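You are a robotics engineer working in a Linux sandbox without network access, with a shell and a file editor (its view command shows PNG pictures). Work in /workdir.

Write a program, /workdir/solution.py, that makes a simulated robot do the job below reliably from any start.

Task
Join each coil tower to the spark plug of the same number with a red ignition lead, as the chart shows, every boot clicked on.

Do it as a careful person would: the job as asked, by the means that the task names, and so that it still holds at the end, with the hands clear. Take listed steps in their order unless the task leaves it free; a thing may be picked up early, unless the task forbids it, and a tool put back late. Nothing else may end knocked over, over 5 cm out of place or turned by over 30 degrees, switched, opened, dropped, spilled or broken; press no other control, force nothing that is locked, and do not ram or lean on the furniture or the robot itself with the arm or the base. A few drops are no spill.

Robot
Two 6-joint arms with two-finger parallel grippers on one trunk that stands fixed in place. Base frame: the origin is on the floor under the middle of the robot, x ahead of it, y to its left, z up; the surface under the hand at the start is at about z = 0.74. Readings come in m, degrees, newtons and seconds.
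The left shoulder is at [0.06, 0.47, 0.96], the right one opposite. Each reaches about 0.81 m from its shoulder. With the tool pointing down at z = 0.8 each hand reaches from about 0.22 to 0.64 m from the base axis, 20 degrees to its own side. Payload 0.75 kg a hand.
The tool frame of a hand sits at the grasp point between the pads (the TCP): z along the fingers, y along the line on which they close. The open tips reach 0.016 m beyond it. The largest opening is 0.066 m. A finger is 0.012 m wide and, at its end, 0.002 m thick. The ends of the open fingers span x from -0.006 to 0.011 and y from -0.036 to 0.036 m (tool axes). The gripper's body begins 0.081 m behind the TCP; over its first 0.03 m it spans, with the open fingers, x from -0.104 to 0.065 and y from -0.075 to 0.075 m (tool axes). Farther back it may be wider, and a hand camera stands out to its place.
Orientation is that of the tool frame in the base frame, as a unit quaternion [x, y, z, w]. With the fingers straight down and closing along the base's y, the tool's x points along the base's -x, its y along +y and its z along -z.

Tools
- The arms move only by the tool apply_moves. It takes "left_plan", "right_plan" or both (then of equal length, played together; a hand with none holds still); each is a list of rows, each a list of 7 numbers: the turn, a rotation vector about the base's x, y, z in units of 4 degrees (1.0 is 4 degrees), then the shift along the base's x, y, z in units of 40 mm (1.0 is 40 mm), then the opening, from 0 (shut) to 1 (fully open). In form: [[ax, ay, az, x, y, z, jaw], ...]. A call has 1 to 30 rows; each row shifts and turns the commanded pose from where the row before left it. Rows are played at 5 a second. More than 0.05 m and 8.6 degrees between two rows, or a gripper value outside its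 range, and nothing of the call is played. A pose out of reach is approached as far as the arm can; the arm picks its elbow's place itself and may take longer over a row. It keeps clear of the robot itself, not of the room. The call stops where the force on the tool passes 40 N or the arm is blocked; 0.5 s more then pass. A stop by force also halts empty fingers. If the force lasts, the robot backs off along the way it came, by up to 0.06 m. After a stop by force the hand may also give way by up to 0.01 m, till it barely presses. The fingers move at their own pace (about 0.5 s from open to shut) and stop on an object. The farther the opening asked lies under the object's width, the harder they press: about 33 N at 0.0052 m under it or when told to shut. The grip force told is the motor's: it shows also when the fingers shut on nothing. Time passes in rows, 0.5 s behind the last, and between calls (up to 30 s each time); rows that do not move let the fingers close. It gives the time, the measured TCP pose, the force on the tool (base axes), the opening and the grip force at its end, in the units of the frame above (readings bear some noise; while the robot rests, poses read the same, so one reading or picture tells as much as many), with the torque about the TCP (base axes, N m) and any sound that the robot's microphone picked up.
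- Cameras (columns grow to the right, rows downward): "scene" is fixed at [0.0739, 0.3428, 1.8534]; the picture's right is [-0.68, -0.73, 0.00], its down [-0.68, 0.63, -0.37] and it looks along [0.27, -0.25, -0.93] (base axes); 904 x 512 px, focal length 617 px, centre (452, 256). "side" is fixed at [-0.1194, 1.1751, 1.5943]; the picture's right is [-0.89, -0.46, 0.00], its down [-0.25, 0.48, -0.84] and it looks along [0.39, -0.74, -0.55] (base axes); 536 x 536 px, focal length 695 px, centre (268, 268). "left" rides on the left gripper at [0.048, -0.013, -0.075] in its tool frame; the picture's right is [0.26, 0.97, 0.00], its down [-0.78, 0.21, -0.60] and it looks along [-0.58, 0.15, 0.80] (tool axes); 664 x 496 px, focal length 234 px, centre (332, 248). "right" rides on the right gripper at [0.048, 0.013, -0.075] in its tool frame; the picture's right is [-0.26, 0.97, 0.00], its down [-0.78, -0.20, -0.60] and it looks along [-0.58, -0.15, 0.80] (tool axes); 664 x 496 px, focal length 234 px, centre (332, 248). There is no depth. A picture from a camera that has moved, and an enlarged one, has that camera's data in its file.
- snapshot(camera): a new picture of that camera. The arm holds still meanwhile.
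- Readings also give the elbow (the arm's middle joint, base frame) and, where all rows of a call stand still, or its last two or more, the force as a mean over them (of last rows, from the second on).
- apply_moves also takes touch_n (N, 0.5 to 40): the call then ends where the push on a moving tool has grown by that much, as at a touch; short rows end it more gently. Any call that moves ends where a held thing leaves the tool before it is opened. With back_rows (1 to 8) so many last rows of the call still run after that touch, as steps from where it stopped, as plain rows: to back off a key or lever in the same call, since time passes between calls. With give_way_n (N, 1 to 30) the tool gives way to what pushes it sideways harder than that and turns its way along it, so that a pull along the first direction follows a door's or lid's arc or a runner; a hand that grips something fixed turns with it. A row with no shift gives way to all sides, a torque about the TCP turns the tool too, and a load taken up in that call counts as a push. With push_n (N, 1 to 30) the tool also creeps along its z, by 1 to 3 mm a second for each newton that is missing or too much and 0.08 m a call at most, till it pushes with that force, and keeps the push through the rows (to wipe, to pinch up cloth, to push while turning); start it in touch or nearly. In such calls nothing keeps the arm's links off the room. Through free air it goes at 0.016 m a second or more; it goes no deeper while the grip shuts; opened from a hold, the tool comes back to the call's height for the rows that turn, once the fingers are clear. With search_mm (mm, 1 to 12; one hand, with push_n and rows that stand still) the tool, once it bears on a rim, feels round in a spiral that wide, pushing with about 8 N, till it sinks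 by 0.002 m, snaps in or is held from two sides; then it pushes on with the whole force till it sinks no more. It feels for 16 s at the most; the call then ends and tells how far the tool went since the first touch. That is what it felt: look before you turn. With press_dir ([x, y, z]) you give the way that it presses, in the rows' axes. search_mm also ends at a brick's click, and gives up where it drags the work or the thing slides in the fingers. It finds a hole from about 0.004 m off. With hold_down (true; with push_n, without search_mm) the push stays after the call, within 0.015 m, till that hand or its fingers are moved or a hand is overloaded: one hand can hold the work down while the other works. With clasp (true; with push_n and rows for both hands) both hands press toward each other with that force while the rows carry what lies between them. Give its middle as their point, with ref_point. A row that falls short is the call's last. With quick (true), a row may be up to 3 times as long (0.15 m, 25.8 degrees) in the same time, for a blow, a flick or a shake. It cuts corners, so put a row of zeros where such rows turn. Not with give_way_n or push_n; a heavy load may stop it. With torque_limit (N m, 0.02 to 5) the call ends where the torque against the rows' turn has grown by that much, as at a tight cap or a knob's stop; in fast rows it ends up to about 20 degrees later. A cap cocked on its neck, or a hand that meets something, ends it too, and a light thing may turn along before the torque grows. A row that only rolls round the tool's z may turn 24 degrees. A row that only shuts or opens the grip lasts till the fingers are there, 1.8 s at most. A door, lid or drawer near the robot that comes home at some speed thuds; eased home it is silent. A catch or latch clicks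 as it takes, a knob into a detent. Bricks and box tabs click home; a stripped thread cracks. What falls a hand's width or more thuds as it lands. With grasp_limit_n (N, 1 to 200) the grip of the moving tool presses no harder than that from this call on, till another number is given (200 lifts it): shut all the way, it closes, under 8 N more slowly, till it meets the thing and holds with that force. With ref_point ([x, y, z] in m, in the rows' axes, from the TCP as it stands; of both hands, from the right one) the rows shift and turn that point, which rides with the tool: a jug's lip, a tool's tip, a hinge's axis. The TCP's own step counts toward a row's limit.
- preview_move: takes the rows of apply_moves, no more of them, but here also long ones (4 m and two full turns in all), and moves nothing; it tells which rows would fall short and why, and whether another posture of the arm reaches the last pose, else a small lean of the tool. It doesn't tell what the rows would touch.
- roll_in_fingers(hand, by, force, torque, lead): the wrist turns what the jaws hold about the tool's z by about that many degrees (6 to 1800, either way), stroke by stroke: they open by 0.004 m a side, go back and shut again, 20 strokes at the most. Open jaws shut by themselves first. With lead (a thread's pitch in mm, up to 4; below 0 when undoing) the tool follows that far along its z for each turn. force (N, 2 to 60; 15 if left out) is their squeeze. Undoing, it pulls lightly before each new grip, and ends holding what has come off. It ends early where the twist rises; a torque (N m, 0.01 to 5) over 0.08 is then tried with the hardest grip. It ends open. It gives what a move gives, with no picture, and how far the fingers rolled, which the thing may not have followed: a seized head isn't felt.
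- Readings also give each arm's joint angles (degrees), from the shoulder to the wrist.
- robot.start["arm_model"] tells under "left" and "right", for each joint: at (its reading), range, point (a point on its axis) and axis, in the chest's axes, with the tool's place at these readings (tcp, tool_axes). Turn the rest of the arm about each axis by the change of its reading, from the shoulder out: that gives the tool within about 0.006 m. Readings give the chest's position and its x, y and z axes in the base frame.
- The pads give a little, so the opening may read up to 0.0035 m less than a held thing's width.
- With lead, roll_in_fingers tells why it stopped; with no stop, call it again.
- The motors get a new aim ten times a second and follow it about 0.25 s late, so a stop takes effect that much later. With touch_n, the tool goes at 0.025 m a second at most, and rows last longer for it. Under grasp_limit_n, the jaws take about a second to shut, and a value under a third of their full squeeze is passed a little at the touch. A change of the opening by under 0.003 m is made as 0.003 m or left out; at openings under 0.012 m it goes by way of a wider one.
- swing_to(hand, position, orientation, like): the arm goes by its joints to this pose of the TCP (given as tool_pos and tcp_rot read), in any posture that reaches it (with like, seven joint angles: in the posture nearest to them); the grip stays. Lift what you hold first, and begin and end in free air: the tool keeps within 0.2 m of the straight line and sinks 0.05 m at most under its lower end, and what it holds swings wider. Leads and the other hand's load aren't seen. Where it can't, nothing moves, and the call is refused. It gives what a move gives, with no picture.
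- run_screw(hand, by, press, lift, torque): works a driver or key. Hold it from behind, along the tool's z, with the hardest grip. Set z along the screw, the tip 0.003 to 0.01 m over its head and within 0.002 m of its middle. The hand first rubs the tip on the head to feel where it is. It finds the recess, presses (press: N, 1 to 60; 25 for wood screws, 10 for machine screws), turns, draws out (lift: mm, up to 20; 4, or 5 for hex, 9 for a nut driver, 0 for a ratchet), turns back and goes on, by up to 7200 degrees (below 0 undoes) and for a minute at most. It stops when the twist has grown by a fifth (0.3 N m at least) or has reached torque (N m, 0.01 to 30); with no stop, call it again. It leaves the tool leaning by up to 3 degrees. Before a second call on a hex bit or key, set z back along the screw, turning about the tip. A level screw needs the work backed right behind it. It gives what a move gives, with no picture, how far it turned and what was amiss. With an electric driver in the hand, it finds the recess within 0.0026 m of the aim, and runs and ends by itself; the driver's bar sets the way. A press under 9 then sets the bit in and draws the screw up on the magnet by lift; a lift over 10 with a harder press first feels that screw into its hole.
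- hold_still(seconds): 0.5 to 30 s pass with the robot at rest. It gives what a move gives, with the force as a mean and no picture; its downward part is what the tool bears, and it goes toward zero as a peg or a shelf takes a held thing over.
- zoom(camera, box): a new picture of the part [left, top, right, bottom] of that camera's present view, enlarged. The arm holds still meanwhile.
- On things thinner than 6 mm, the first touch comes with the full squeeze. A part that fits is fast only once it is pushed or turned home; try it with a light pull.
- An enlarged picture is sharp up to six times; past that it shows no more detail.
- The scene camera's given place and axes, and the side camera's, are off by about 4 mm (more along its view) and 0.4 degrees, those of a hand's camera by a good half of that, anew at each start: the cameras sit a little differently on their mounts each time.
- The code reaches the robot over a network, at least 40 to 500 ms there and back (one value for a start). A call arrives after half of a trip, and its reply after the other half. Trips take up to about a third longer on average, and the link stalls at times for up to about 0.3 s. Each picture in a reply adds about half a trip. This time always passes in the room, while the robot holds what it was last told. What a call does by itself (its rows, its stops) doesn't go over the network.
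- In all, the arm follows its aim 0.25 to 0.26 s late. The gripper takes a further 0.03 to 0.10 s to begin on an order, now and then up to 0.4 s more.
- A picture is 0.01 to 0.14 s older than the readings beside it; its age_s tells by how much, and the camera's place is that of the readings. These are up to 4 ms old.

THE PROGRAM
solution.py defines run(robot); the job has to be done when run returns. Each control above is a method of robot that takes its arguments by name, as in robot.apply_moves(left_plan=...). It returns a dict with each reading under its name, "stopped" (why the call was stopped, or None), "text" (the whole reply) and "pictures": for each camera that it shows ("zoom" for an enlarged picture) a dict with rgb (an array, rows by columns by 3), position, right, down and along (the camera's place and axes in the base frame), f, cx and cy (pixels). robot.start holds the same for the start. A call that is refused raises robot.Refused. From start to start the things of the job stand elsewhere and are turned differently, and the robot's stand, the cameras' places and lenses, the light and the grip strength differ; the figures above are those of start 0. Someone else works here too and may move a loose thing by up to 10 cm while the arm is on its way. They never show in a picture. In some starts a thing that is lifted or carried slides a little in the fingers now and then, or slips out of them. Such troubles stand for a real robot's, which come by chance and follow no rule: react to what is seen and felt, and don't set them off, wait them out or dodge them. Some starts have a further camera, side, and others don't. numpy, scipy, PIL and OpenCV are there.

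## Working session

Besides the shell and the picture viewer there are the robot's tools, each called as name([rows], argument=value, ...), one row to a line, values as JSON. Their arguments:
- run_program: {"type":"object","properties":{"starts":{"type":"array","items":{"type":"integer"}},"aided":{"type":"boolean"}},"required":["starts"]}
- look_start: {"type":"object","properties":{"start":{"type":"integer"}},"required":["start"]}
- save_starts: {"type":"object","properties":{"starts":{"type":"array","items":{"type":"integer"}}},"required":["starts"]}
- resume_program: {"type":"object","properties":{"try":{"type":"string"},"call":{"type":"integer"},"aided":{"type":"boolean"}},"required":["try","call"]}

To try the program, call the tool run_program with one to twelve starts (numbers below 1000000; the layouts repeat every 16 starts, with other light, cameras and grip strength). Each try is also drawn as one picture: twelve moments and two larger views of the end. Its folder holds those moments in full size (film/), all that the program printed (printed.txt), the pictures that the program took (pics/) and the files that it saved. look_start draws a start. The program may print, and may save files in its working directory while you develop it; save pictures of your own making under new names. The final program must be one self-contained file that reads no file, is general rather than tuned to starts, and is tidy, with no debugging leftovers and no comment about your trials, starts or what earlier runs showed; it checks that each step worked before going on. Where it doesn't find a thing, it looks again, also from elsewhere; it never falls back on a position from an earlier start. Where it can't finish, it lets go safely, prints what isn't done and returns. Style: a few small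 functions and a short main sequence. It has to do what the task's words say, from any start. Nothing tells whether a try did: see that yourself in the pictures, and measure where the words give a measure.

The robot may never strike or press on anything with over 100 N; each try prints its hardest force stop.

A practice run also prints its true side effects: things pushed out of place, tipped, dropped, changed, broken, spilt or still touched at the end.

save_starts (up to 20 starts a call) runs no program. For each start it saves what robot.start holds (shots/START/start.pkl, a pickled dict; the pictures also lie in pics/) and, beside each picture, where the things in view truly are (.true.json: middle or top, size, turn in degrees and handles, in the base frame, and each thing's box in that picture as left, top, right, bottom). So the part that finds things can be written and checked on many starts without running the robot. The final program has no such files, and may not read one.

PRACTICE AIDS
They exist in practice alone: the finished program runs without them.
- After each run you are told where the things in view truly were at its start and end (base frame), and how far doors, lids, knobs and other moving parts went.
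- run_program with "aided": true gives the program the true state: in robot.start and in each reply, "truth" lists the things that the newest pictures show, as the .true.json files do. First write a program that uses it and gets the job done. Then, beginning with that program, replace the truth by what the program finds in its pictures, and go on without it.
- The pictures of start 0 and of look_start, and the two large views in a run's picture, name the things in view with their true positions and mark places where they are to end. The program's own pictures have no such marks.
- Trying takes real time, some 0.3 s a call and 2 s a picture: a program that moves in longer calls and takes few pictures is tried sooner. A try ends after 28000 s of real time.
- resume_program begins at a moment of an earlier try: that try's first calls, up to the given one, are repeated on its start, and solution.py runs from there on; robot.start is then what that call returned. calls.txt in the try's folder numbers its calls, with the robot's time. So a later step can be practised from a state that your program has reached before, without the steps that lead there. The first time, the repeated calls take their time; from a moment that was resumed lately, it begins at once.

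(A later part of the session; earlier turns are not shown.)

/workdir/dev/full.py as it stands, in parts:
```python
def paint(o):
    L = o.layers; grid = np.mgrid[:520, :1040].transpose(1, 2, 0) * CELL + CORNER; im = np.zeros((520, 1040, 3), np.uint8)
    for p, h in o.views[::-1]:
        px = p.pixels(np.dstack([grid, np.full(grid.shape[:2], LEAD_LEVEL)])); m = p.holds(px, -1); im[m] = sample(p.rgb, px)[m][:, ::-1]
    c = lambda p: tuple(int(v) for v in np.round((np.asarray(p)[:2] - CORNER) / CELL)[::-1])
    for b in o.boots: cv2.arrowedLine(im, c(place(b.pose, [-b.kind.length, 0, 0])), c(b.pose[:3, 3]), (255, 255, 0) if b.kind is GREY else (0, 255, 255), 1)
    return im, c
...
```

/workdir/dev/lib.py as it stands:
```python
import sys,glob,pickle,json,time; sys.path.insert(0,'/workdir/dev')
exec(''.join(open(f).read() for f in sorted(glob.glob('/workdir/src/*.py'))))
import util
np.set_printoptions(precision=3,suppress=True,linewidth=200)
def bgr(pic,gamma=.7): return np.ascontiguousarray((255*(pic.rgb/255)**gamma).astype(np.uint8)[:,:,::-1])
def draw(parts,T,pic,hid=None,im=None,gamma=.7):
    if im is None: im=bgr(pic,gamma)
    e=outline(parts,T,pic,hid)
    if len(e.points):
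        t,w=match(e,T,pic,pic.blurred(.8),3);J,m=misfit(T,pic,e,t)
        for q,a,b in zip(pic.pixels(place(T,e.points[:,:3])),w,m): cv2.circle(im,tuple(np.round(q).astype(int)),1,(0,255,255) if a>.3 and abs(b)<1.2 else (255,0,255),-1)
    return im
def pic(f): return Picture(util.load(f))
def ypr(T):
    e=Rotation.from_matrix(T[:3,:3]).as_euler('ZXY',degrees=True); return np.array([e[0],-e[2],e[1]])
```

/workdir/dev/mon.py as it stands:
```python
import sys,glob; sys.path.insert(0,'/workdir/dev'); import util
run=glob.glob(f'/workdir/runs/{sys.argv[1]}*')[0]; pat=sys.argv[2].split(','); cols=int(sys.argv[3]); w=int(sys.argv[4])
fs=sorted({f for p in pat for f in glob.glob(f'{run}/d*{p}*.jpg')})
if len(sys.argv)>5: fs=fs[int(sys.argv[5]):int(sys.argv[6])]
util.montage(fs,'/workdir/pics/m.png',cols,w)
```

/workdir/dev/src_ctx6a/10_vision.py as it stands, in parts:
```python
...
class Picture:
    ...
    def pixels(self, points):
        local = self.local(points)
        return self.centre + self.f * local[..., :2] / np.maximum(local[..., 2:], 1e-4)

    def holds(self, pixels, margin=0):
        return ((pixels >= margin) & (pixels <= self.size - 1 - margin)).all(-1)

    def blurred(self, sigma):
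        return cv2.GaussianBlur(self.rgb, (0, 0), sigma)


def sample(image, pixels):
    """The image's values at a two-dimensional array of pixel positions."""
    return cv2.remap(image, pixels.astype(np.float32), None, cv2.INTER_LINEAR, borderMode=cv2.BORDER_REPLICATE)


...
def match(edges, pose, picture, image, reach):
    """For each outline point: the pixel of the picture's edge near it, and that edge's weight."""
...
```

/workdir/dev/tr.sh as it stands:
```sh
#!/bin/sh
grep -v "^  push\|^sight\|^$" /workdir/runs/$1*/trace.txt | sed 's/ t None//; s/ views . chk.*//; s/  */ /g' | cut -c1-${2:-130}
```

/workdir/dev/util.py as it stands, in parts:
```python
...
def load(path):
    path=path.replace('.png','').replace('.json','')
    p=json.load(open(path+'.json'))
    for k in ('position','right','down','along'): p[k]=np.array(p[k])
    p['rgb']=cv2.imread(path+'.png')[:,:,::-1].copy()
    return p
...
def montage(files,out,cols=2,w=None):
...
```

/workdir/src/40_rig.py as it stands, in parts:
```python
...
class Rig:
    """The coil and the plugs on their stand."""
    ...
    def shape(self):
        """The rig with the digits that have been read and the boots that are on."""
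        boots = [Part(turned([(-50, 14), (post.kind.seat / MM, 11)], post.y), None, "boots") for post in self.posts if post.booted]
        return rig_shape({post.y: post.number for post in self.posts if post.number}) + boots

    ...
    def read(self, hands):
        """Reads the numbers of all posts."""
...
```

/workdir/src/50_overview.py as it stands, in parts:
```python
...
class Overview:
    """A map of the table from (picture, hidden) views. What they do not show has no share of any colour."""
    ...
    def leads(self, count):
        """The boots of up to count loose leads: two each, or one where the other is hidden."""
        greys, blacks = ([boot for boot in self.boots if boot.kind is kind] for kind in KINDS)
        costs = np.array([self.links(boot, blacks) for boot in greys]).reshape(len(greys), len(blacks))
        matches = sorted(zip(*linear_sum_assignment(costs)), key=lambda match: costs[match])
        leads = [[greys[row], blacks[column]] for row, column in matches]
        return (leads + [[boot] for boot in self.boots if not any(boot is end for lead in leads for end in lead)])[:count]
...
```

View /workdir/runs/028_start70/d001_sight.jpg

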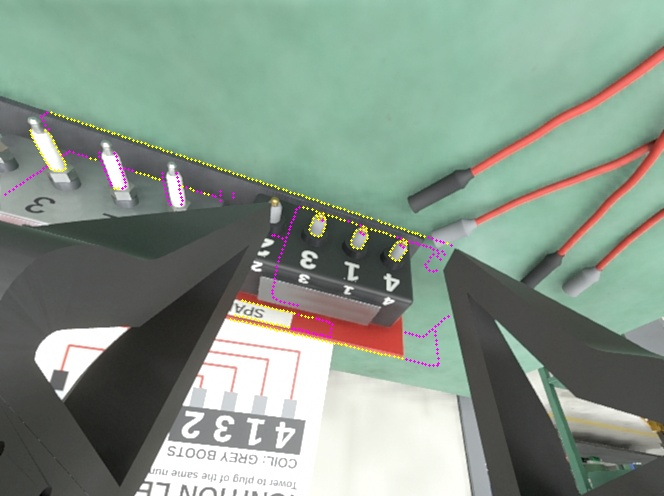

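```bash
cd /workdir && cat > /tmp/a.py <<'E'
exec(open('/workdir/dev/lib.py').read())
import resource
def note(*a): pass
R='/workdir/runs/028_start73/pics/'
rig=Rig(); rig.pose=pickle.load(open('/workdir/dev/rigs.pkl','rb'))[73%16]
fs=sorted(glob.glob(R+'*_zoom.png'))[-4:]; print(fs)
views=[(pic(f),np.zeros(pic(f).rgb.shape[:2],bool)) for f in fs]
print(resource.getrusage(0).ru_maxrss/1e3)
_l=Overview.likeness
def l(s,k,sp): print('spots',len(sp)); return _l(s,k,sp)
Overview.likeness=l
t=time.time(); o=Overview(views,rig); print(time.time()-t,len(o.boots),resource.getrusage(0).ru_maxrss/1e3)
t=time.time(); o.leads(2); print(time.time()-t,resource.getrusage(0).ru_maxrss/1e3)
util.montage(fs,'/workdir/pics/m.png',2,600)
E
python3 /tmp/a.py; dmesg 2>/dev/null | tail -5; cat /sys/fs/cgroup/memory.events 2>/dev/null; cat /sys/fs/cgroup/memory.max /sys/fs/cgroup/memory.peak 2>/dev/null
```

```text
['/workdir/runs/028_start73/pics/293_zoom.png', '/workdir/runs/028_start73/pics/294_zoom.png', '/workdir/runs/028_start73/pics/295_zoom.png', '/workdir/runs/028_start73/pics/296_zoom.png']
129.884
spots 310320
spots 310320
1.4665899276733398 7 530.268
1.2170498371124268 530.268
```

View /workdir/pics/m.png

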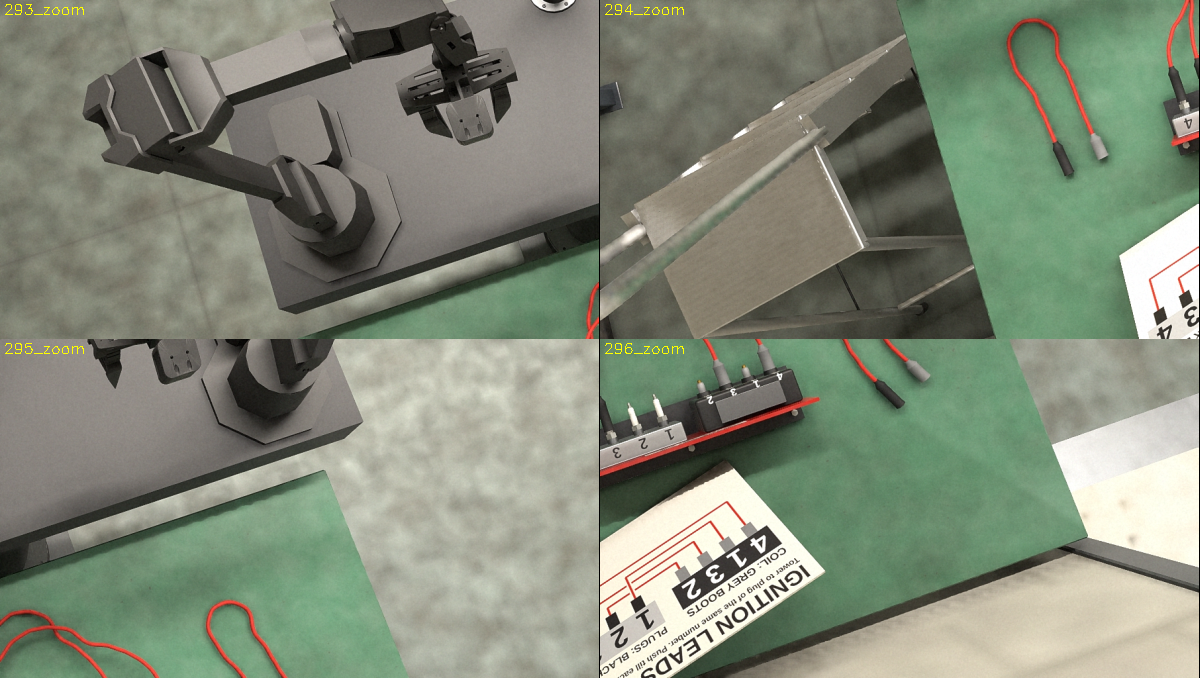

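```bash
cd /workdir && cat > /tmp/a.py <<'E'
exec(open('/workdir/dev/lib.py').read())
for R in sorted(glob.glob('/workdir/runs/02[78]_start*')):
    fs=[f for f in sorted(glob.glob(R+'/pics/*_zoom.json')) if json.load(open(f))['position'][2]>1.4][:4]
    out=[]
    for f in fs:
        p=pic(f); rgb=p.blurred(.8); hue=(rgb[...,1]-rgb[...,0])/(rgb[...,1]+rgb[...,0]+6)
        g=np.array(list(product(np.arange(.25,.5,.005),np.arange(-.5,.5,.005),[.74]))); px=p.pixels(g); m=p.holds(px)
        t=np.median(sample(hue,px[m][None])) if m.sum()>5 else np.nan
        out.append(f'{t:.2f}/{np.median(hue[hue>=min(.08,hue.max())]):.2f}/{np.percentile(hue,99.5):.2f}')
    print(R[-11:],*out)
E
python3 /tmp/a.py; grep -n -B22 -A45 -m1 "PRESS_ON" runs/028_start75/trace.txt | cut -c1-150
```

```text
027_start48 0.15/0.15/0.17 0.15/0.16/0.18 0.13/0.12/0.16 0.14/0.15/0.18
027_start49 0.15/0.15/0.18 0.16/0.16/0.18 0.14/0.14/0.15 0.14/0.15/0.17
027_start51 0.16/0.15/0.17 0.15/0.15/0.18 0.15/0.15/0.17 0.16/0.15/0.17
027_start54 0.12/0.11/0.15 0.13/0.12/0.13 0.13/0.12/0.14 0.12/0.12/0.14
027_start58 0.17/0.17/0.19 0.16/0.17/0.19 0.17/0.17/0.19 0.17/0.16/0.18
027_start60 0.14/0.14/0.17 0.15/0.15/0.16 0.16/0.15/0.17 0.15/0.15/0.17
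027_start62 0.16/0.16/0.18 0.17/0.17/0.19 0.17/0.17/0.19 0.17/0.17/0.19
027_start63 0.16/0.15/0.18 0.15/0.15/0.18 0.16/0.16/0.18 0.16/0.16/0.18
028_start64 0.17/0.17/0.19 0.16/0.16/0.18 0.17/0.17/0.19 0.17/0.17/0.19
028_start65 0.13/0.12/0.15 0.12/0.12/0.14 0.13/0.13/0.15 0.13/0.13/0.15
028_start68 0.18/0.18/0.22 0.16/0.18/0.21 0.15/0.18/0.22 0.16/0.17/0.22
028_start69 0.15/0.15/0.18 0.16/0.15/0.17 0.15/0.15/0.17 0.15/0.16/0.18
028_start70
028_start71 0.17/0.17/0.19 0.16/0.16/0.19 0.16/0.16/0.19 0.17/0.16/0.17
028_start72 0.13/0.13/0.15 0.13/0.14/0.16 0.12/0.12/0.15 0.14/0.14/0.17
028_start73 0.14/0.14/0.16 0.14/0.15/0.18 0.14/0.14/0.17 0.15/0.15/0.18
028_start74 0.16/0.16/0.18 0.15/0.16/0.18 0.16/0.16/0.18 0.15/0.15/0.17
028_start75 0.16/0.15/0.18 0.15/0.15/0.18 0.16/0.16/0.18 0.16/0.16/0.18
028_start78 0.16/0.16/0.18 0.17/0.17/0.18 0.17/0.17/0.19 0.17/0.17/0.19
028_start79 0.08/0.11/0.15 0.11/0.13/0.16 0.07/0.09/0.16 0.12/0.13/0.17
355-held 188 0.77 0.79 [ 0.4 -0.3 -6.6] [-0.2  0.5  0. ] 0.0
356-aim 189 plug 4 0.57 [0.2 0.6 0.9] [ 0.1 -0.  -0.1]
357-  push 594 2 [ 8.7 -1.5  0.5] [-0.4  0.1  0.4] [-3.   0.  -0.5] 0.0168 
358-  push 595 4 [ 9.4 -1.1  0.1] [ 0.  -0.1  0.1] [-7.3 -2.6 -0.8] 0.0168 
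359-  push 596 6 [10.1 -0.9 -0.7] [-0.2 -0.   0.2] [-7.1  0.5 -1. ] 0.0168 
360-  push 597 8 [10.3 -0.9 -0.8] [-0.1 -0.   0.3] [-9.  -1.4 -1.4] 0.0168 
361-  push 598 10 [13.  -1.1 -0.1] [0.2 0.2 0.1] [-8.7 -0.1 -2.6] 0.0168 
362-  push 599 12 [15.4 -0.9  0.8] [-0.   0.3  0.4] [-10.5  -0.4  -0.9] 0.0168 
363-  push 600 14 [16.4 -0.8  0.6] [0.1 0.  0.5] [-17.9  -2.5  -0.3] 0.0168 
364-  push 601 16 [17.9 -0.8  0.5] [-0.1  0.1  0.5] [-16.3   0.   -1.2] 0.0168 
365-  push 602 18 [18.9 -0.8  0.5] [0.1 0.3 0.4] [-17.2  -1.7  -1.6] 0.0168 
366-  push 603 20 [20.9 -0.4  0.3] [0.5 0.2 0.3] [-20.6  -1.5  -3. ] 0.0168 
367-  push 604 22 [22.1 -0.5 -0.1] [0.3 0.2 0.3] [-24.8  -1.9  -1.3] 0.0168 
368-  push 605 24 [22.8 -0.7  0. ] [0.4 0.1 0.4] [-25.   -1.7  -2.4] 0.0168 
369-  push 606 26 [23.7 -0.6 -0.4] [0.1 0.1 0.4] [-29.   -2.   -0.3] 0.0168 
370-  push 607 28 [24.9 -0.3 -0.7] [0.3 0.  0.1] [-31.   -3.2  -0.7] 0.0168 
371-  push 608 30 [25.2 -0.2 -0.9] [0.3 0.1 0.1] [-32.6  -2.7  -0.7] 0.0168 
372-  push 609 32 [26.2 -0.3 -1. ] [ 0.5 -0.   0.2] [-30.8   0.5  -3.7] 0.0168 
373-  push 610 34 [28.3 -0.3 -0.4] [0.2 0.3 0.5] [-33.3  -1.7  -3.2] 0.0168 
374-  push 611 36 [35.8 -0.6  2.3] [0.2 0.9 0.6] [-27.7   0.8  -6.9] 0.0166 
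375-STOP 612 stopped in row 2 (right hand): the held thing left the tool; the commanded pose is now the measured one
376-  push 613 0 [ 80.1 -31.7  21.5] [-3.1  4.3  1.8] [ 0.4 -0.1  0.1] 0.0 
377:PRESS_ON plug 4
378-  push 625 2 [23.4 -0.4  0.9] [-0.5  0.   0. ] [-4.7 -1.   1.3] 0.0055 
379-  push 626 4 [23.4 -0.2  0.7] [-0.3 -0.1  0.1] [-7.6 -0.9  1.9] 0.0055 
380-  push 627 6 [23.8 -0.5  1. ] [-0.3  0.1  0.1] [-9.4 -1.1  1.2] 0.0055 
381-  push 628 8 [23.9 -0.1  0.9] [-0.1 -0.  -0. ] [-12.9  -3.6   1.1] 0.0055 
382-  push 629 10 [24.2 -0.   0.7] [-0.3 -0.   0.1] [-12.   -1.3   1.1] 0.0055 
383-  push 630 12 [24.2  0.1  0.6] [-0.1 -0.   0.1] [-15.9  -2.    1.1] 0.0055 
384-  push 631 14 [24.3  0.2  0.6] [-0.2 -0.   0.2] [-17.5  -2.3   1.3] 0.0055 
385-  push 632 16 [24.6 -0.1  0.7] [-0.3 -0.   0.1] [-20.9  -2.2   1. ] 0.0055 
386-  push 633 18 [24.6 -0.   0.9] [-0.2  0.1  0. ] [-20.6   0.1   0.1] 0.0055 
387-  push 634 20 [24.7 -0.1  0.6] [-0.1 -0.  -0. ] [-23.6  -3.2   0.8] 0.0055 
388-  push 635 22 [25.9 -1.4  1.1] [-0.2  0.1  0.1] [-24.2  -1.9   0.6] 0.0055 
389-  push 636 24 [26.7 -1.6  0.8] [-0.4  0.1  0.2] [-28.2  -2.1   0.6] 0.0057 
390-  push 637 26 [26.7 -1.   0.6] [-0.1 -0.   0.1] [-29.5  -2.8   1.2] 0.0055 
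391-  push 638 28 [26.8 -0.9  0.5] [-0.1 -0.   0.1] [-32.   -3.3   1.8] 0.0057 
392-  push 639 30 [27.  -1.1  0.1] [-0.3 -0.1  0. ] [-37.3  -4.6   1.1] 0.0055 
393-  push 640 32 [26.9 -1.2  0. ] [-0.6 -0.1  0.1] [-35.2  -1.1   1.2] 0.0057 
394-  push 641 34 [27.  -1.1  0. ] [-0.4 -0.1  0.1] [-36.7  -2.6   0.4] 0.0057 
395-  push 642 36 [27.  -1.3  0.2] [-0.7 -0.   0.1] [-38.9  -1.4   0.5] 0.0057 
396-STOP 643 stopped in row 2 (right hand): the force on the tool passed its limit at 40 N (the readings are from after the stop); the commanded pose 
397-  push 644 0 [25.4 -1.2  0.1] [-0.6 -0.3 -0. ] [-3.  -0.2  1.3] 0.0055 
398-PRESS_ON plug 4
399-  push 656 2 [23.   0.3 -0.4] [-0.  -0.1 -0. ] [-5.5 -2.4  2.1] 0.0055 
400-  push 657 4 [23.5 -0.1  0. ] [-0.1 -0.1 -0.1] [-7.7 -2.6  0.6] 0.0055 
401-  push 658 6 [24.5 -0.2  0.1] [-0.3  0.1 -0.1] [-8.1 -1.2  1. ] 0.0055 
402-  push 659 8 [24.6  0.3  0. ] [ 0.1  0.1 -0.2] [-11.5  -1.8   1.5] 0.0055 
403-  push 660 10 [24.9 -0.  -0.2] [-0.2 -0.   0.1] [-11.7  -0.5   0.7] 0.0055 
404-  push 661 12 [25.2  0.5 -0.3] [-0.   0.1 -0. ] [-17.2  -4.5   1.2] 0.0055 
405-  push 662 14 [25.7 -0.2 -0. ] [-0.2  0.1  0. ] [-18.8  -3.2   1.3] 0.0055 
406-  push 663 16 [26.   0.4 -0.2] [ 0.1 -0.  -0.2] [-20.8  -4.    0. ] 0.0055 
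407-  push 664 18 [26.3  0.1  0. ] [-0.1  0.1 -0.1] [-21.1  -3.5   1.4] 0.0055 
408-  push 665 20 [26.5  0.2 -0.2] [-0.  -0.  -0.1] [-24.9  -4.3   1.4] 0.0055 
409-  push 666 22 [26.7  0.5 -0.3] [ 0.2 -0.  -0.2] [-25.9  -3.2  -0.3] 0.0055 
410-  push 667 24 [26.7  0.3 -0.3] [ 0.1 -0.1 -0.1] [-25.2  -2.4   0.9] 0.0055 
411-  push 668 26 [27.  -0.3 -0.5] [-0.5 -0.   0.1] [-28.7  -2.    0. ] 0.0057 
412-  push 669 28 [27.   0.2 -0.5] [-0.  -0.  -0.1] [-31.4  -3.1   0.3] 0.0057 
413-  push 670 30 [27.1  0.2 -0.9] [-0.1 -0.1 -0.1] [-32.   -1.5  -1.2] 0.0057 
414-  push 671 32 [27.2  0.2 -0.8] [-0.1 -0.1 -0.1] [-35.6  -3.5   0.4] 0.0057 
415-  push 672 34 [27.2  0.  -0.7] [-0.3 -0.   0. ] [-36.3  -1.7  -0.3] 0.0057 
416-  push 673 36 [27.3  0.2 -0.7] [-0.1 -0.  -0.1] [-38.6  -4.9  -0.8] 0.0057 
417-  push 674 38 [27.4 -0.2 -0.7] [-0.5 -0.  -0.1] [-39.7  -3.3  -0.5] 0.0057 
418-STOP 675 stopped in row 2 (right hand): the force on the tool passed its limit at 40 N (the readings are from after the stop); the commanded pose 
419-  push 676 0 [24.1  0.8 -1.7] [-0.4 -0.4 -0.3] [-3.9 -0.9  1.5] 0.0055 
420-PRESS_ON plug 4
421-  push 688 2 [22.6 -0.2  0.6] [-0.2 -0.2  0.2] [-9.3 -4.7  3.7] 0.006 
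422-  push 689 4 [22.9 -0.1  0.6] [-0.2 -0.1  0.2] [-8.4 -2.4  1.8] 0.006 
```

```bash
cd /workdir && python3 - <<'E'
import pickle
log,st=pickle.load(open('runs/028_start75/log.pkl','rb'))
for i in (610,611,612): print(i+1,log[i][2]['text'][:700],'\n')
print([(i+1,e[2].get('heard')) for i,e in enumerate(log) if e[2].get('heard')])
E
grep -B4 -A1 " snap" runs/028_start75/trace.txt | cut -c1-120; grep -h "^held" runs/028*/trace.txt | awk '{print $0}' | cut -c1-80 | head -0; sed -n 345,356p runs/028_start75/trace.txt | cut -c1-150
```

```text
611 time_s: 903.1
left_tool_pos: [0.0517, 0.1875, 1.0187]
left_tcp_rot: [0.029, 0.99, 0.024, 0.135]
left_force: [-0.4, -0.2, -2.0]
left_moment: [-0.03, -0.01, -0.09]
left_gripper_width: 0.0658
left_grasp_force: 0.0
left_joint angles: [102.0, -10.8, 0.0, 111.4, -14.7, 85.2, 100.6]
left_elbow: [0.06, 0.4681, 1.2659]
right_tool_pos: [0.512, -0.1968, 0.8093]
right_tcp_rot: [-0.022, 0.98, -0.019, 0.198]
right_force: [-27.7, 0.8, -6.9]
right_moment: [-0.09, 0.48, -0.03]
right_gripper_width: 0.0166
right_grasp_force: 32.5
right_joint angles: [36.7, 35.7, 0.0, 90.1, -23.9, 38.9, 50.8]
right_elbow: [0.2389, -0.3359, 1.1692]
right joints allow a turn about the tool's z of: [120.0, -220.0]
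chest position:  

612 time_s: 905.0
left_tool_pos: [0.0516, 0.1875, 1.0187]
left_tcp_rot: [0.029, 0.99, 0.024, 0.135]
left_force: [0.4, -0.8, -0.2]
left_moment: [0.0, -0.03, -0.04]
left_gripper_width: 0.0658
left_grasp_force: 0.1
left_joint angles: [102.0, -10.8, 0.0, 111.4, -14.7, 85.2, 100.6]
left_elbow: [0.06, 0.4681, 1.2659]
right_tool_pos: [0.5553, -0.2249, 0.8262]
right_tcp_rot: [0.008, 0.974, -0.015, 0.227]
right_force: [-0.3, 0.5, -0.6]
right_moment: [-0.01, -0.01, -0.04]
right_gripper_width: 0.0
right_grasp_force: 25.7
right_joint angles: [31.7, 36.3, 0.0, 86.1, -24.6, 38.5, 49.5]
right_elbow: [0.252, -0.351, 1.166]
right joints allow a turn about the tool's z of: [120.0, -220.0]
chest position: [-0.0, - 

613 time_s: 906.5
left_tool_pos: [0.0516, 0.1875, 1.0187]
left_tcp_rot: [0.029, 0.99, 0.024, 0.135]
left_force: [-1.5, -0.1, -0.8]
left_mean force: [-0.13, 0.75, -0.4]
left_moment: [-0.01, 0.02, -0.02]
left_gripper_width: 0.0658
left_grasp_force: 0.1
left_joint angles: [102.0, -10.8, 0.0, 111.4, -14.7, 85.2, 100.6]
left_elbow: [0.06, 0.4681, 1.2659]
right_tool_pos: [0.5553, -0.2249, 0.8262]
right_tcp_rot: [0.009, 0.974, -0.015, 0.226]
right_force: [0.4, -0.1, 0.1]
right_mean force: [0.22, -0.03, -0.46]
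right_moment: [0.02, 0.01, 0.0]
right_gripper_width: 0.0
right_grasp_force: 25.8
right_joint angles: [31.7, 36.3, 0.0, 86.1, -24.6, 38.5, 49.5]
right_elbow: [0.252, -0.351, 1.166]
right joints all 

[(460, 'snap'), (503, 'snap'), (564, 'snap'), (624, 'snap')]
  push 456 22 [14.7  0.2  0.2] [ 0.5  0.2 29.8] [-26.3 -12.1   1.2] 0.0182 
  push 457 24 [15.1  0.1  0.2] [ 0.4  0.3 29.8] [-22.5  -2.5   0.4] 0.0182 
  push 458 26 [15.2  0.2  0.2] [ 0.7  0.5 29.6] [-26.9 -11.3   1.3] 0.0182 
  push 459 28 [16.8 -0.1  0.3] [ 0.8  0.7 29.6] [-22.3  -7.3  -2. ] 0.0182 
  push 460 30 [18.9  0.3  0.2] [ 1.1  1.  29.7] [-28.1 -12.8  -0.6] 0.0182 snap
  push 461 32 [18.9  0.4  0.2] [ 1.1  0.8 29.6] [-29.3 -13.5   0.2] 0.0182 
--
  push 499 20 [24.   0.2 -0.6] [ 0.5  0.2 -0.5] [-23.2  -4.5  -0.4] 0.0168 
  push 500 22 [24.5  0.1 -0.7] [ 0.3  0.2 -0.5] [-26.2  -3.9   0.6] 0.0168 
  push 501 24 [25.8  0.4 -0.4] [ 0.4  0.2 -0.4] [-24.7  -2.6  -1.8] 0.0168 
  push 502 26 [28.7  0.2 -0.6] [ 0.4  0.4 -0.3] [-24.6  -1.6  -3.5] 0.0168 
  push 503 28 [31.5  0.2 -0.6] [ 0.5  0.3 -0.3] [-28.4  -1.1  -3.2] 0.0168 snap
  push 504 30 [31.7  0.2 -0.7] [ 0.3  0.3 -0.3] [-36.7  -4.2   0.6] 0.0168 
--
  push 560 8 [14.2  1.3  0.7] [ 0.2 -0.1 -0.4] [-10.8   4.8   0. ] 0.0186 
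  push 561 10 [15.3  1.3  0.9] [ 0.1 -0.3 -0.4] [-15.1   4.3   2.1] 0.0186 
  push 562 12 [16.2  1.5  0.8] [-0.1 -0.2 -0.2] [-18.    6.6   2.2] 0.0186 
  push 563 14 [16.7  1.5  0.8] [-0.1 -0.2 -0.2] [-21.2   6.7   1.4] 0.0186 
  push 564 16 [20.4  1.7  1. ] [-0.   0.  -0.3] [-14.    0.8  -1.7] 0.0186 snap
  push 565 18 [20.7  1.7  0.8] [ 0.2 -0.2 -0.2] [-23.6   7.3   2.6] 0.0186 
  push 564 16 [20.4  1.7  1. ] [-0.   0.  -0.3] [-14.    0.8  -1.7] 0.0186 snap
  push 565 18 [20.7  1.7  0.8] [ 0.2 -0.2 -0.2] [-23.6   7.3   2.6] 0.0186 
  push 566 0 [20.8  1.5  0.7] [ 0.2 -0.4 -0.1] [-8.2  6.2  5.8] 0.0186 

VIEW 185 call 575 t None t1.00 t1.00 p1.00 p1.00 p0.98 views 4 chk +1.00 +1.00 +1.00
partner 186 [72.9 72.8  3.7] totals [87.4 87.2  0.  56.3] len 0.498
grasp r plug 4 c 0.1   [ 0.4  -0.05] [-60.  22.  10.] SEAT
lying 187 0.91 0.82 [ 1.3 -0.   4. ] [ 4.2 -4.  -0. ] False
down 581 [0.7 5.4 7.5] [-0.2 -0.5  1.1] z 0.7714 w 0.0299 [-0.2  0.4  0.9]
lifted 583  z 0.8277 w 0.0115 [ 0.7  0.5 -3.6]
held 188 0.77 0.79 [ 0.4 -0.3 -6.6] [-0.2  0.5  0. ] 0.0
aim 189 plug 4 0.57 [0.2 0.6 0.9] [ 0.1 -0.  -0.1]
```

```bash
cd /workdir && python3 - <<'E'
import re,glob
for f in sorted(glob.glob('runs/02[78]*/trace.txt')):
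    out=[];post=None
    L=open(f).read().split('\n')
    for i,l in enumerate(L):
        if l.startswith('aim'): post=l.split()[2][0]+l.split()[3]
        if l.startswith('PRESS_ON'): post='PO'
        m=re.match(r'  push \d+ (\d+) \[ ?([-\d.]+).*\] ([\d.]+) snap',l)
        if m:
            p=re.match(r'  push \d+ (\d+) \[ *([-\d.]+).*\[ *([-\d.]+) +[-\d.]+ +[-\d.]+ *\] ([\d.]+)',L[i-1])
            out.append(f'{post}:{m[1]}N/{-float(p[3]):.0f}@{float(p[2]):.0f}>{float(m[2]):.0f}')
    print(f[5:16],*out)
E
```

```text
027_start48 t4:18N/17@18>20 p4:28N/26@28>32 t2:18N/20@16>20 p2:30N/28@27>29 p3:38N/25@27>29 t3:18N/25@18>21 t1:14N/30@18>20 p1:26N/28@26>28
027_start49 p4:24N/20@27>30 t4:22N/22@16>19 p1:22N/22@25>29 t1:24N/29@16>20 p2:24N/23@27>31 t2:18N/17@16>20 t3:22N/19@19>21 p3:22N/22@28>29
027_start51 t3:24N/19@20>22 p3:22N/25@28>32 p4:26N/23@30>34 t4:16N/20@16>20 p1:26N/25@29>32 t1:16N/20@17>19 t2:18N/23@18>22 p2:24N/23@27>30
027_start54 p4:42N/38@26>28 t4:20N/19@18>21 t1:20N/21@17>21 p1:30N/23@28>31
027_start58 p4:28N/24@28>33
027_start60 p4:22N/26@29>33 t4:16N/18@16>20 t3:24N/21@19>21 p3:20N/29@28>36 t2:14N/17@21>24 p2:28N/26@30>34 p1:24N/24@29>32 t1:22N/26@17>20
027_start62 p4:26N/26@27>30 t4:18N/16@18>21 t3:22N/21@18>19 PO:22N/26@24>26 t2:28N/20@19>20 p2:24N/24@25>28 p1:38N/27@26>30 t1:14N/17@18>20
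027_start63 p4:26N/21@25>28
028_start64 p2:32N/26@29>31 t2:22N/22@18>20 p1:34N/29@28>31 t1:22N/21@19>20 t3:16N/17@17>20 p3:22N/26@27>32 p4:26N/27@28>31 t4:18N/18@19>21
028_start65 p1:26N/23@30>32 t1:24N/22@20>22 t3:18N/18@17>20 p3:28N/22@28>31 t4:20N/17@17>21 p4:30N/23@30>32 p2:28N/25@27>32 t2:20N/19@17>21
028_start68 t4:20N/22@17>21
028_start69 p4:26N/22@30>32 t4:14N/16@17>21 p3:28N/24@28>31 t3:16N/19@17>21 t1:20N/19@18>20 p1:36N/26@25>28 p2:24N/25@26>30 t2:16N/19@16>20
028_start70
028_start71 p1:34N/24@25>29 t1:22N/23@16>19 t4:20N/22@16>20 p4:24N/21@27>32 p3:24N/24@25>29 t3:22N/24@19>20 p2:24N/21@27>30 t2:14N/14@16>20
028_start72 p4:30N/27@27>32 t4:18N/21@17>21 p3:26N/26@28>31 t3:14N/19@18>21 t1:14N/19@16>18 p1:24N/26@27>30 p2:20N/23@27>30 t2:12N/16@16>19
028_start74 t3:16N/24@17>21 p3:30N/25@27>31 t4:14N/16@18>21 p4:26N/24@25>28 p2:26N/24@28>32 t2:14N/17@17>21 t1:18N/22@19>20 p1:40N/29@29>31
028_start75 t3:30N/22@17>19 p3:28N/25@29>32 t4:16N/21@17>20
028_start78 p3:26N/26@27>30 t3:22N/19@18>20 p4:24N/26@29>32 t4:16N/20@16>19 p2:24N/26@28>31 t2:16N/15@18>21 t1:20N/18@19>21 p1:32N/24@27>29
028_start79 t3:30N/18@16>19 p3:28N/25@27>31 t4:18N/18@19>21 p4:26N/22@26>28 t1:20N/30@17>20
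```

```bash
cd /workdir && cat > /tmp/a.py <<'E'
exec(open('/workdir/dev/lib.py').read())
def note(*a): pass
ims=[]
for n,sl in ((73,slice(-4,None)),(79,slice(0,4))):
    R=f'/workdir/runs/028_start{n}'
    fs=[f for f in sorted(glob.glob(R+'/pics/*_zoom.json')) if json.load(open(f))['position'][2]>1.4][sl]
    rig=Rig(); rig.pose=pickle.load(open('/workdir/dev/rigs.pkl','rb'))[n%16]
    views=[(pic(f),np.zeros(pic(f).rgb.shape[:2],bool)) for f in fs]
    o=Overview(views,rig)
    exec(open('/workdir/dev/full.py').read().split('S = {')[0].split("def paint")[1].join(['def paint','']))
    im,c=paint(o); L=(o.layers[...,[2,0,1]]*255).astype(np.uint8); L[(o.table>0)&(o.table<.003)]=255
    ims+= [np.ascontiguousarray(im[::-1,::-1]),np.ascontiguousarray(L[::-1,::-1])]
util.montage(ims,'/workdir/pics/m.png',2,760)
E
python3 /tmp/a.py
```

```text
(no output)
```

View /workdir/pics/m.png

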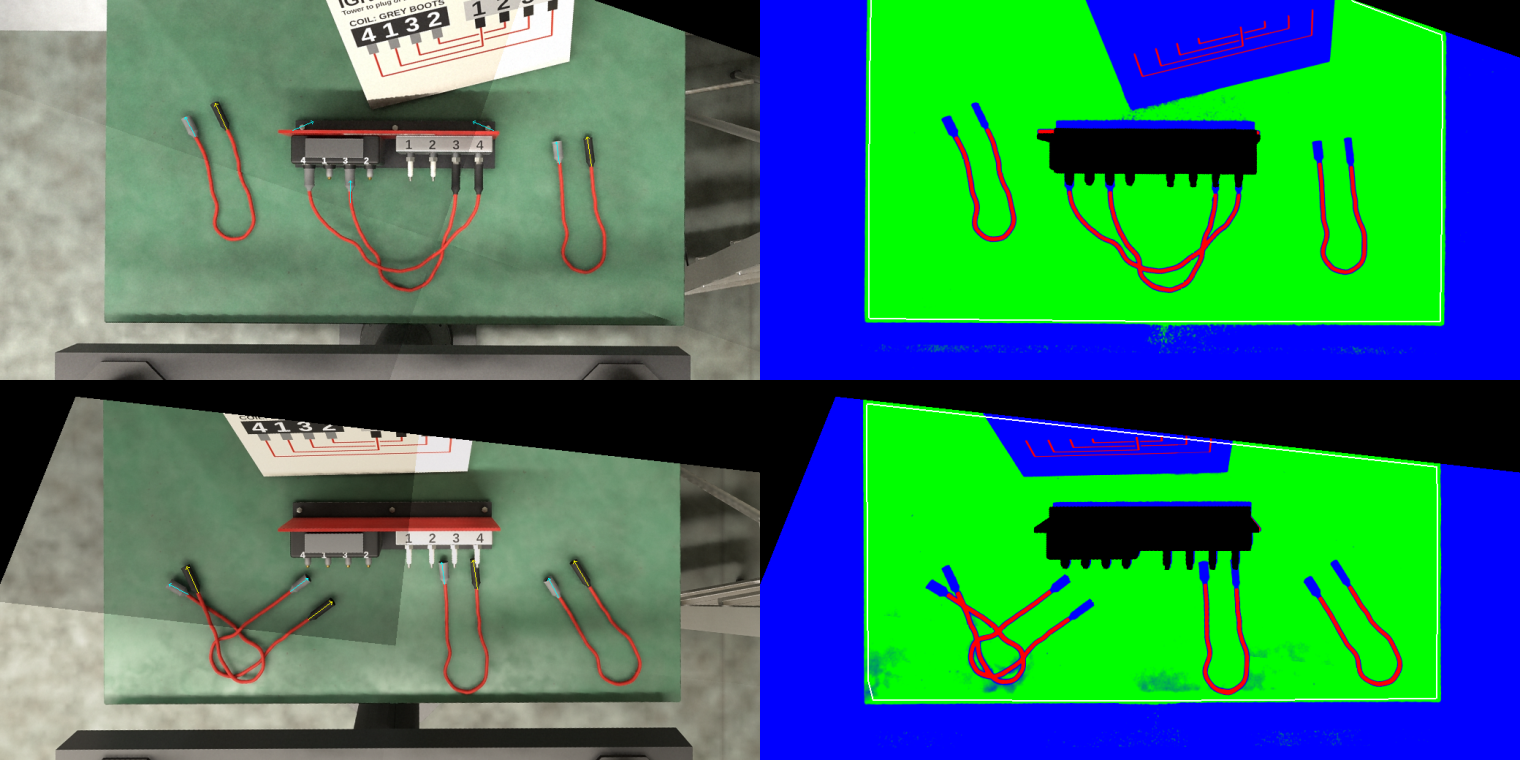

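```bash
cd /workdir && dev/tr.sh 028_start68 150 | head -90; python3 dev/mon.py 028_start68 view 3 520 0 200
```

```text
VIEW 16 call 46 t1.00 t1.00 t0.99 p0.94 t0.92 p0.90 p0.89 p0.83
partner leads -4.0:#3[-0.39 -0.45] 0.0:#2[0.35 0.29] -4.1:#1[0.43 0.37] 0.9:#4[-0.25 -0.3 ]
grasp r tower 4 c 4.2 back 0.20 [ 0.62 -0.23] [-18. 22. 0.] LAY [ 0.53 -0.28] 27.8
down 51 [-0.7 -3.3 0. ] [ 0. 0. -0.2] z 0.7573 w 0.0296 [-6.1 -5.7 7.4]
lifted 53 z 0.8298 w 0.0059 [ 0. 0.2 -3.1]
VIEW 17 call 68 t1.00 t0.99 t0.92 t0.91 p0.90 p0.89 p0.84 p0.53
partner leads -4.1:#3[-0.39 -0.45] -4.1:#1[0.43 0.37] 0.0:#2[0.35 0.29] 0.8:#4[-0.29 -0.32]
grasp r tower 4 c 1.3 [ 0.51 -0.26] [60. 22. 0.] LAY [0.41 0.06] 45.0
lying 18 0.81 0.86 [ 1.4 0.8 -0.3] [-3.1 -6.9 0.3] False
down 74 [-1. -1.1 -2.1] [-0.2 -0.2 -0.2] z 0.7579 w 0.03 [-3.4 -1. 2.7]
lifted 76 z 0.8304 w 0.0187 [-0.2 -0.7 -4.1]
VIEW 19 call 91 t1.00 t1.00 t1.00 p0.95 t0.92 p0.90 p0.90 p0.88
partner leads -3.6:#3[-0.38 -0.45] -1.5:#2[0.35 0.29] -6.3:#1[0.43 0.37] 0.8:#4[ 0.04 -0.16]
grasp l tower 4 c -0.0 [0.41 0.06] [52. 22. 0.] SEAT
lying 20 0.82 0.8 [ 1.2 -2.3 3.2] [-1.2 1.9 0.2] False
down 97 [ 1.7 0.2 -2.5] [ 0.1 0.5 -0. ] z 0.759 w 0.03 [-4.3 6.2 7.5]
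lifted 99 z 0.8214 w 0.0187 [-1.1 0.5 -3.7]
held 21 0.63 0.73 [-3.1 0.3 1.2] [ 0.8 -0.6 0. ] 0.0
aim 22 tower 4 0.72 [-0.3 0. -0. ] [ 0.1 -0.1 -0.2]
VIEW 23 call 131 t1.00 t1.00 p0.94 p0.91 t0.90 p0.87 p0.85
partner 24 [ 19.9 22.6 102.6 5.4] totals [ 24.2 35. 115.3 0. 54.6] len 0.48
grasp l plug 4 c 1.3 [0.33 0.08] [-60. 22. -0.] LAY [ 0.42 -0.01] -15.0
lying 25 0.91 0.87 [-0.3 1.5 0.1] [ 1.9 0.8 -0. ] False
down 137 [ 1.1 -2.4 1.2] [ 0. 0.3 -0.4] z 0.7583 w 0.0296 [-6.6 7.4 11. ]
lifted 139 z 0.8303 w 0.0113 [ 0.8 1. -4.5]
VIEW 26 call 153 t1.00 t1.00 p0.94 p0.90 t0.89 p0.87 p0.82
partner 27 [ 16.4 12.7 100.6 5.4] totals [ 19.9 25. 113.3 0. 54.6] len 0.48
grasp l plug 4 c 1.3 [0.38 0.08] [-38. 22. 0.] LAY [ 0.42 -0.01] -15.0
lying 28 0.87 0.9 [1.1 0.4 0.3] [-3.3 0.9 -0.2] False
down 159 [ 3.2 -0.8 -0.1] [-0.5 0.4 -0.2] z 0.7581 w 0.0293 [-5.8 5.9 11.4]
lifted 161 z 0.8276 w 0.0113 [ 0.1 -0.7 -4.1]
VIEW 29 call 175 t1.00 t1.00 p0.92 p0.91 t0.89 p0.87 p0.77
partner 30 [ 13. 16.1 100.9 5.5] totals [ 25.2 18.6 113.6 0. 54.5] len 0.48
grasp l plug 4 c 1.1 [0.38 0.09] [-38. 10. 0.] LAY [ 0.42 -0.01] -15.0
lying 31 0.9 0.9 [ 0.2 -1. 0. ] [-3.9 1.9 -0.2] False
down 181 [0.6 0.3 1.4] [-0.2 -0. -0.1] z 0.7575 w 0.0296 [-5.7 4.4 8.2]
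lifted 183 z 0.8286 w 0.0113 [-0.8 0.3 -3.5]
VIEW 32 call 197 t1.00 t1.00 p0.93 t0.89 p0.87 p0.83 p0.81
partner 33 [ 13. 101.5 15.6 5.3] totals [ 25.4 114.3 17.9 0. 54.7] len 0.48
grasp l plug 4 c 0.8 [0.38 0.09] [-38. 30. 10.] LAY [ 0.41 -0.06] -30.0
lying 34 0.86 0.9 [ 0.8 0.2 -0.3] [-3. 0.7 -0. ] False
the boot lies out of the hand's way
VIEW 35 call 207 t1.00 t1.00 p0.91 t0.90 p0.87 p0.85 p0.82
partner 36 [ 13.2 101.3 15.5 5.5] totals [ 25.2 113.9 17.5 0. 54.5] len 0.48
grasp l plug 4 c 0.5 [0.38 0.09] [-38. 22. 0.] LAY [ 0.42 -0.04] -30.0
lying 37 0.86 0.89 [-0.4 -0.5 -0.3] [-2.8 0.9 -0. ] False
down 213 [ 1.3 -0.1 1.2] [-0.3 0.1 0. ] z 0.758 w 0.0304 [-7.2 5.5 7.2]
lifted 215 z 0.8306 w 0.0113 [-0.9 0.6 -3.2]
VIEW 38 call 229 t1.00 t1.00 p0.92 p0.91 p0.91 t0.89 p0.88
partner 39 [ 16.5 5.4 12.6 107.6] totals [ 18.6 0. 24.9 120.2 54.6] len 0.474
grasp l plug 4 c 0.6 [0.41 0.13] [-38. 22. 22.] LAY [ 0.42 -0.04] -30.0
lying 40 0.86 0.84 [ 2. 1.9 -0.1] [-0.4 0.9 0. ] False
down 235 [3.9 2.6 6.1] [0.2 0.4 0.2] z 0.7634 w 0.0304 [-4.4 4. 4.2]
lifted 237 z 0.8341 w 0.0117 [-0.9 1.1 -3.1]
VIEW 41 call 251 t1.00 t1.00 p0.93 p0.90 t0.89 p0.88 p0.88
partner 42 [ 13.9 13.1 5.2 101.5] totals [ 14.6 25.7 0. 114.6 54.8] len 0.48
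grasp l plug 4 c 0.6 [0.38 0.09] [-45. 10. 10.] LAY [ 0.42 -0.01] -15.0
lying 43 0.93 0.92 [1.1 2.4 0.3] [ 0.9 1.3 -0. ] False
down 257 [1.3 0.5 3.3] [0.1 0.2 0.2] z 0.76 w 0.03 [-4.5 5.2 6.2]
lifted 259 z 0.8321 w 0.0121 [-1.6 -0.1 -4. ]
VIEW 44 call 273 t1.00 t1.00 p0.94 p0.92 t0.88 p0.87 p0.86
partner 45 [ 14. 13.4 5. 102.2] totals [ 14.6 26. 0. 115.3 55. ] len 0.48
grasp r plug 4 c -0.3 [0.38 0.09] [135. 22. -22.] LAY [ 0.39 -0.09] -30.0
lying 46 0.82 0.89 [-1.1 2.7 1.6] [ 2.7 -0.5 -0. ] False
down 280 [ 2.6 -4. 2.6] [ 0.1 0.2 -0.5] z 0.7631 w 0.0296 [0.9 2.5 1.7]
lifted 282 z 0.8192 w 0.0117 [-0.2 1. -3.9]
VIEW 47 call 297 t1.00 t1.00 p0.91 p0.91 p0.88 t0.84 p0.66
partner 48 [ 8.1 12.6 109.8 5.2] totals [ 8.9 25.2 122.6 0. 54.8] len 0.48
grasp l plug 4 c 1.6 [0.43 0.15] [-22. 22. 22.] LAY [ 0.41 -0.04] -30.0
lying 49 0.82 0.77 [-0.4 0.1 0.1] [-1.7 -0.4 -0. ] False
down 303 [2.2 2.2 5.4] [0.1 0. 0.2] z 0.7633 w 0.0296 [-3.4 4.4 3.8]
lifted 305 z 0.8348 w 0.0113 [-1.5 0.4 -4. ]
VIEW 50 call 319 t1.00 t1.00 p0.93 p0.90 p0.87 t0.84 p0.79
partner 51 [ 14.3 7.5 101.9 5.5] totals [ 26.6 6.4 114.5 0. 54.5] len 0.474
grasp l plug 4 c -1.1 [0.37 0.09] [-45. 10. 0.] LAY [ 0.39 -0.03] -15.0
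lying 52 0.91 0.91 [ 0.9 -1.1 0.3] [-3.2 1.6 -0. ] False
down 325 [1.1 0.2 0.8] [ 0.1 0.1 -0. ] z 0.7574 w 0.03 [-4.9 5.6 7.5]
lifted 327 z 0.83 w 0.0113 [ 0.5 0.1 -3.8]
VIEW 53 call 341 t1.00 t1.00 p0.91 p0.91 p0.88 t0.83 p0.80
partner 54 [52.6 28.4 99.1 5.6] totals [ 64.7 40.6 111.3 0. 54.4] len 0.474
grasp l plug 4 c -1.3 [0.36 0.07] [-52. 22. 0.] LAY [0.39 0.03] 15.0
lying 55 0.91 0.9 [-0.1 2.8 -0.1] [3.1 0.5 0. ] False
down 347 [1.5 0.3 0.9] [-0. -0.2 0.3] z 0.7582 w 0.0304 [-4.7 8.5 9.2]
lifted 349 z 0.8296 w 0.0113 [-1.1 1.2 -3.6]
VIEW 56 call 363 t1.00 t1.00 p0.90 p0.90 p0.90 p0.87 t0.83
partner 57 [ 12.3 7.1 5.2 105.5] totals [ 24.7 6.6 0. 118.4 54.8] len 0.48
grasp l plug 4 c 0.1 back 0.05 [0.4 0.11] [-66. -0. 22.] LAY [0.35 0.06] 48.2
down 368 [-0.3 0.9 4.9] [-0.1 -0.2 0.1] z 0.7613 w 0.0296 [-1.3 3.4 4.7]
lifted 370 z 0.837 w 0.0055 [-0.8 1.2 -4.5]
Not done: no boot is clicked onto tower 1, tower 3, tower 2, plug 1, plug 2, plug 3, plug 4
```

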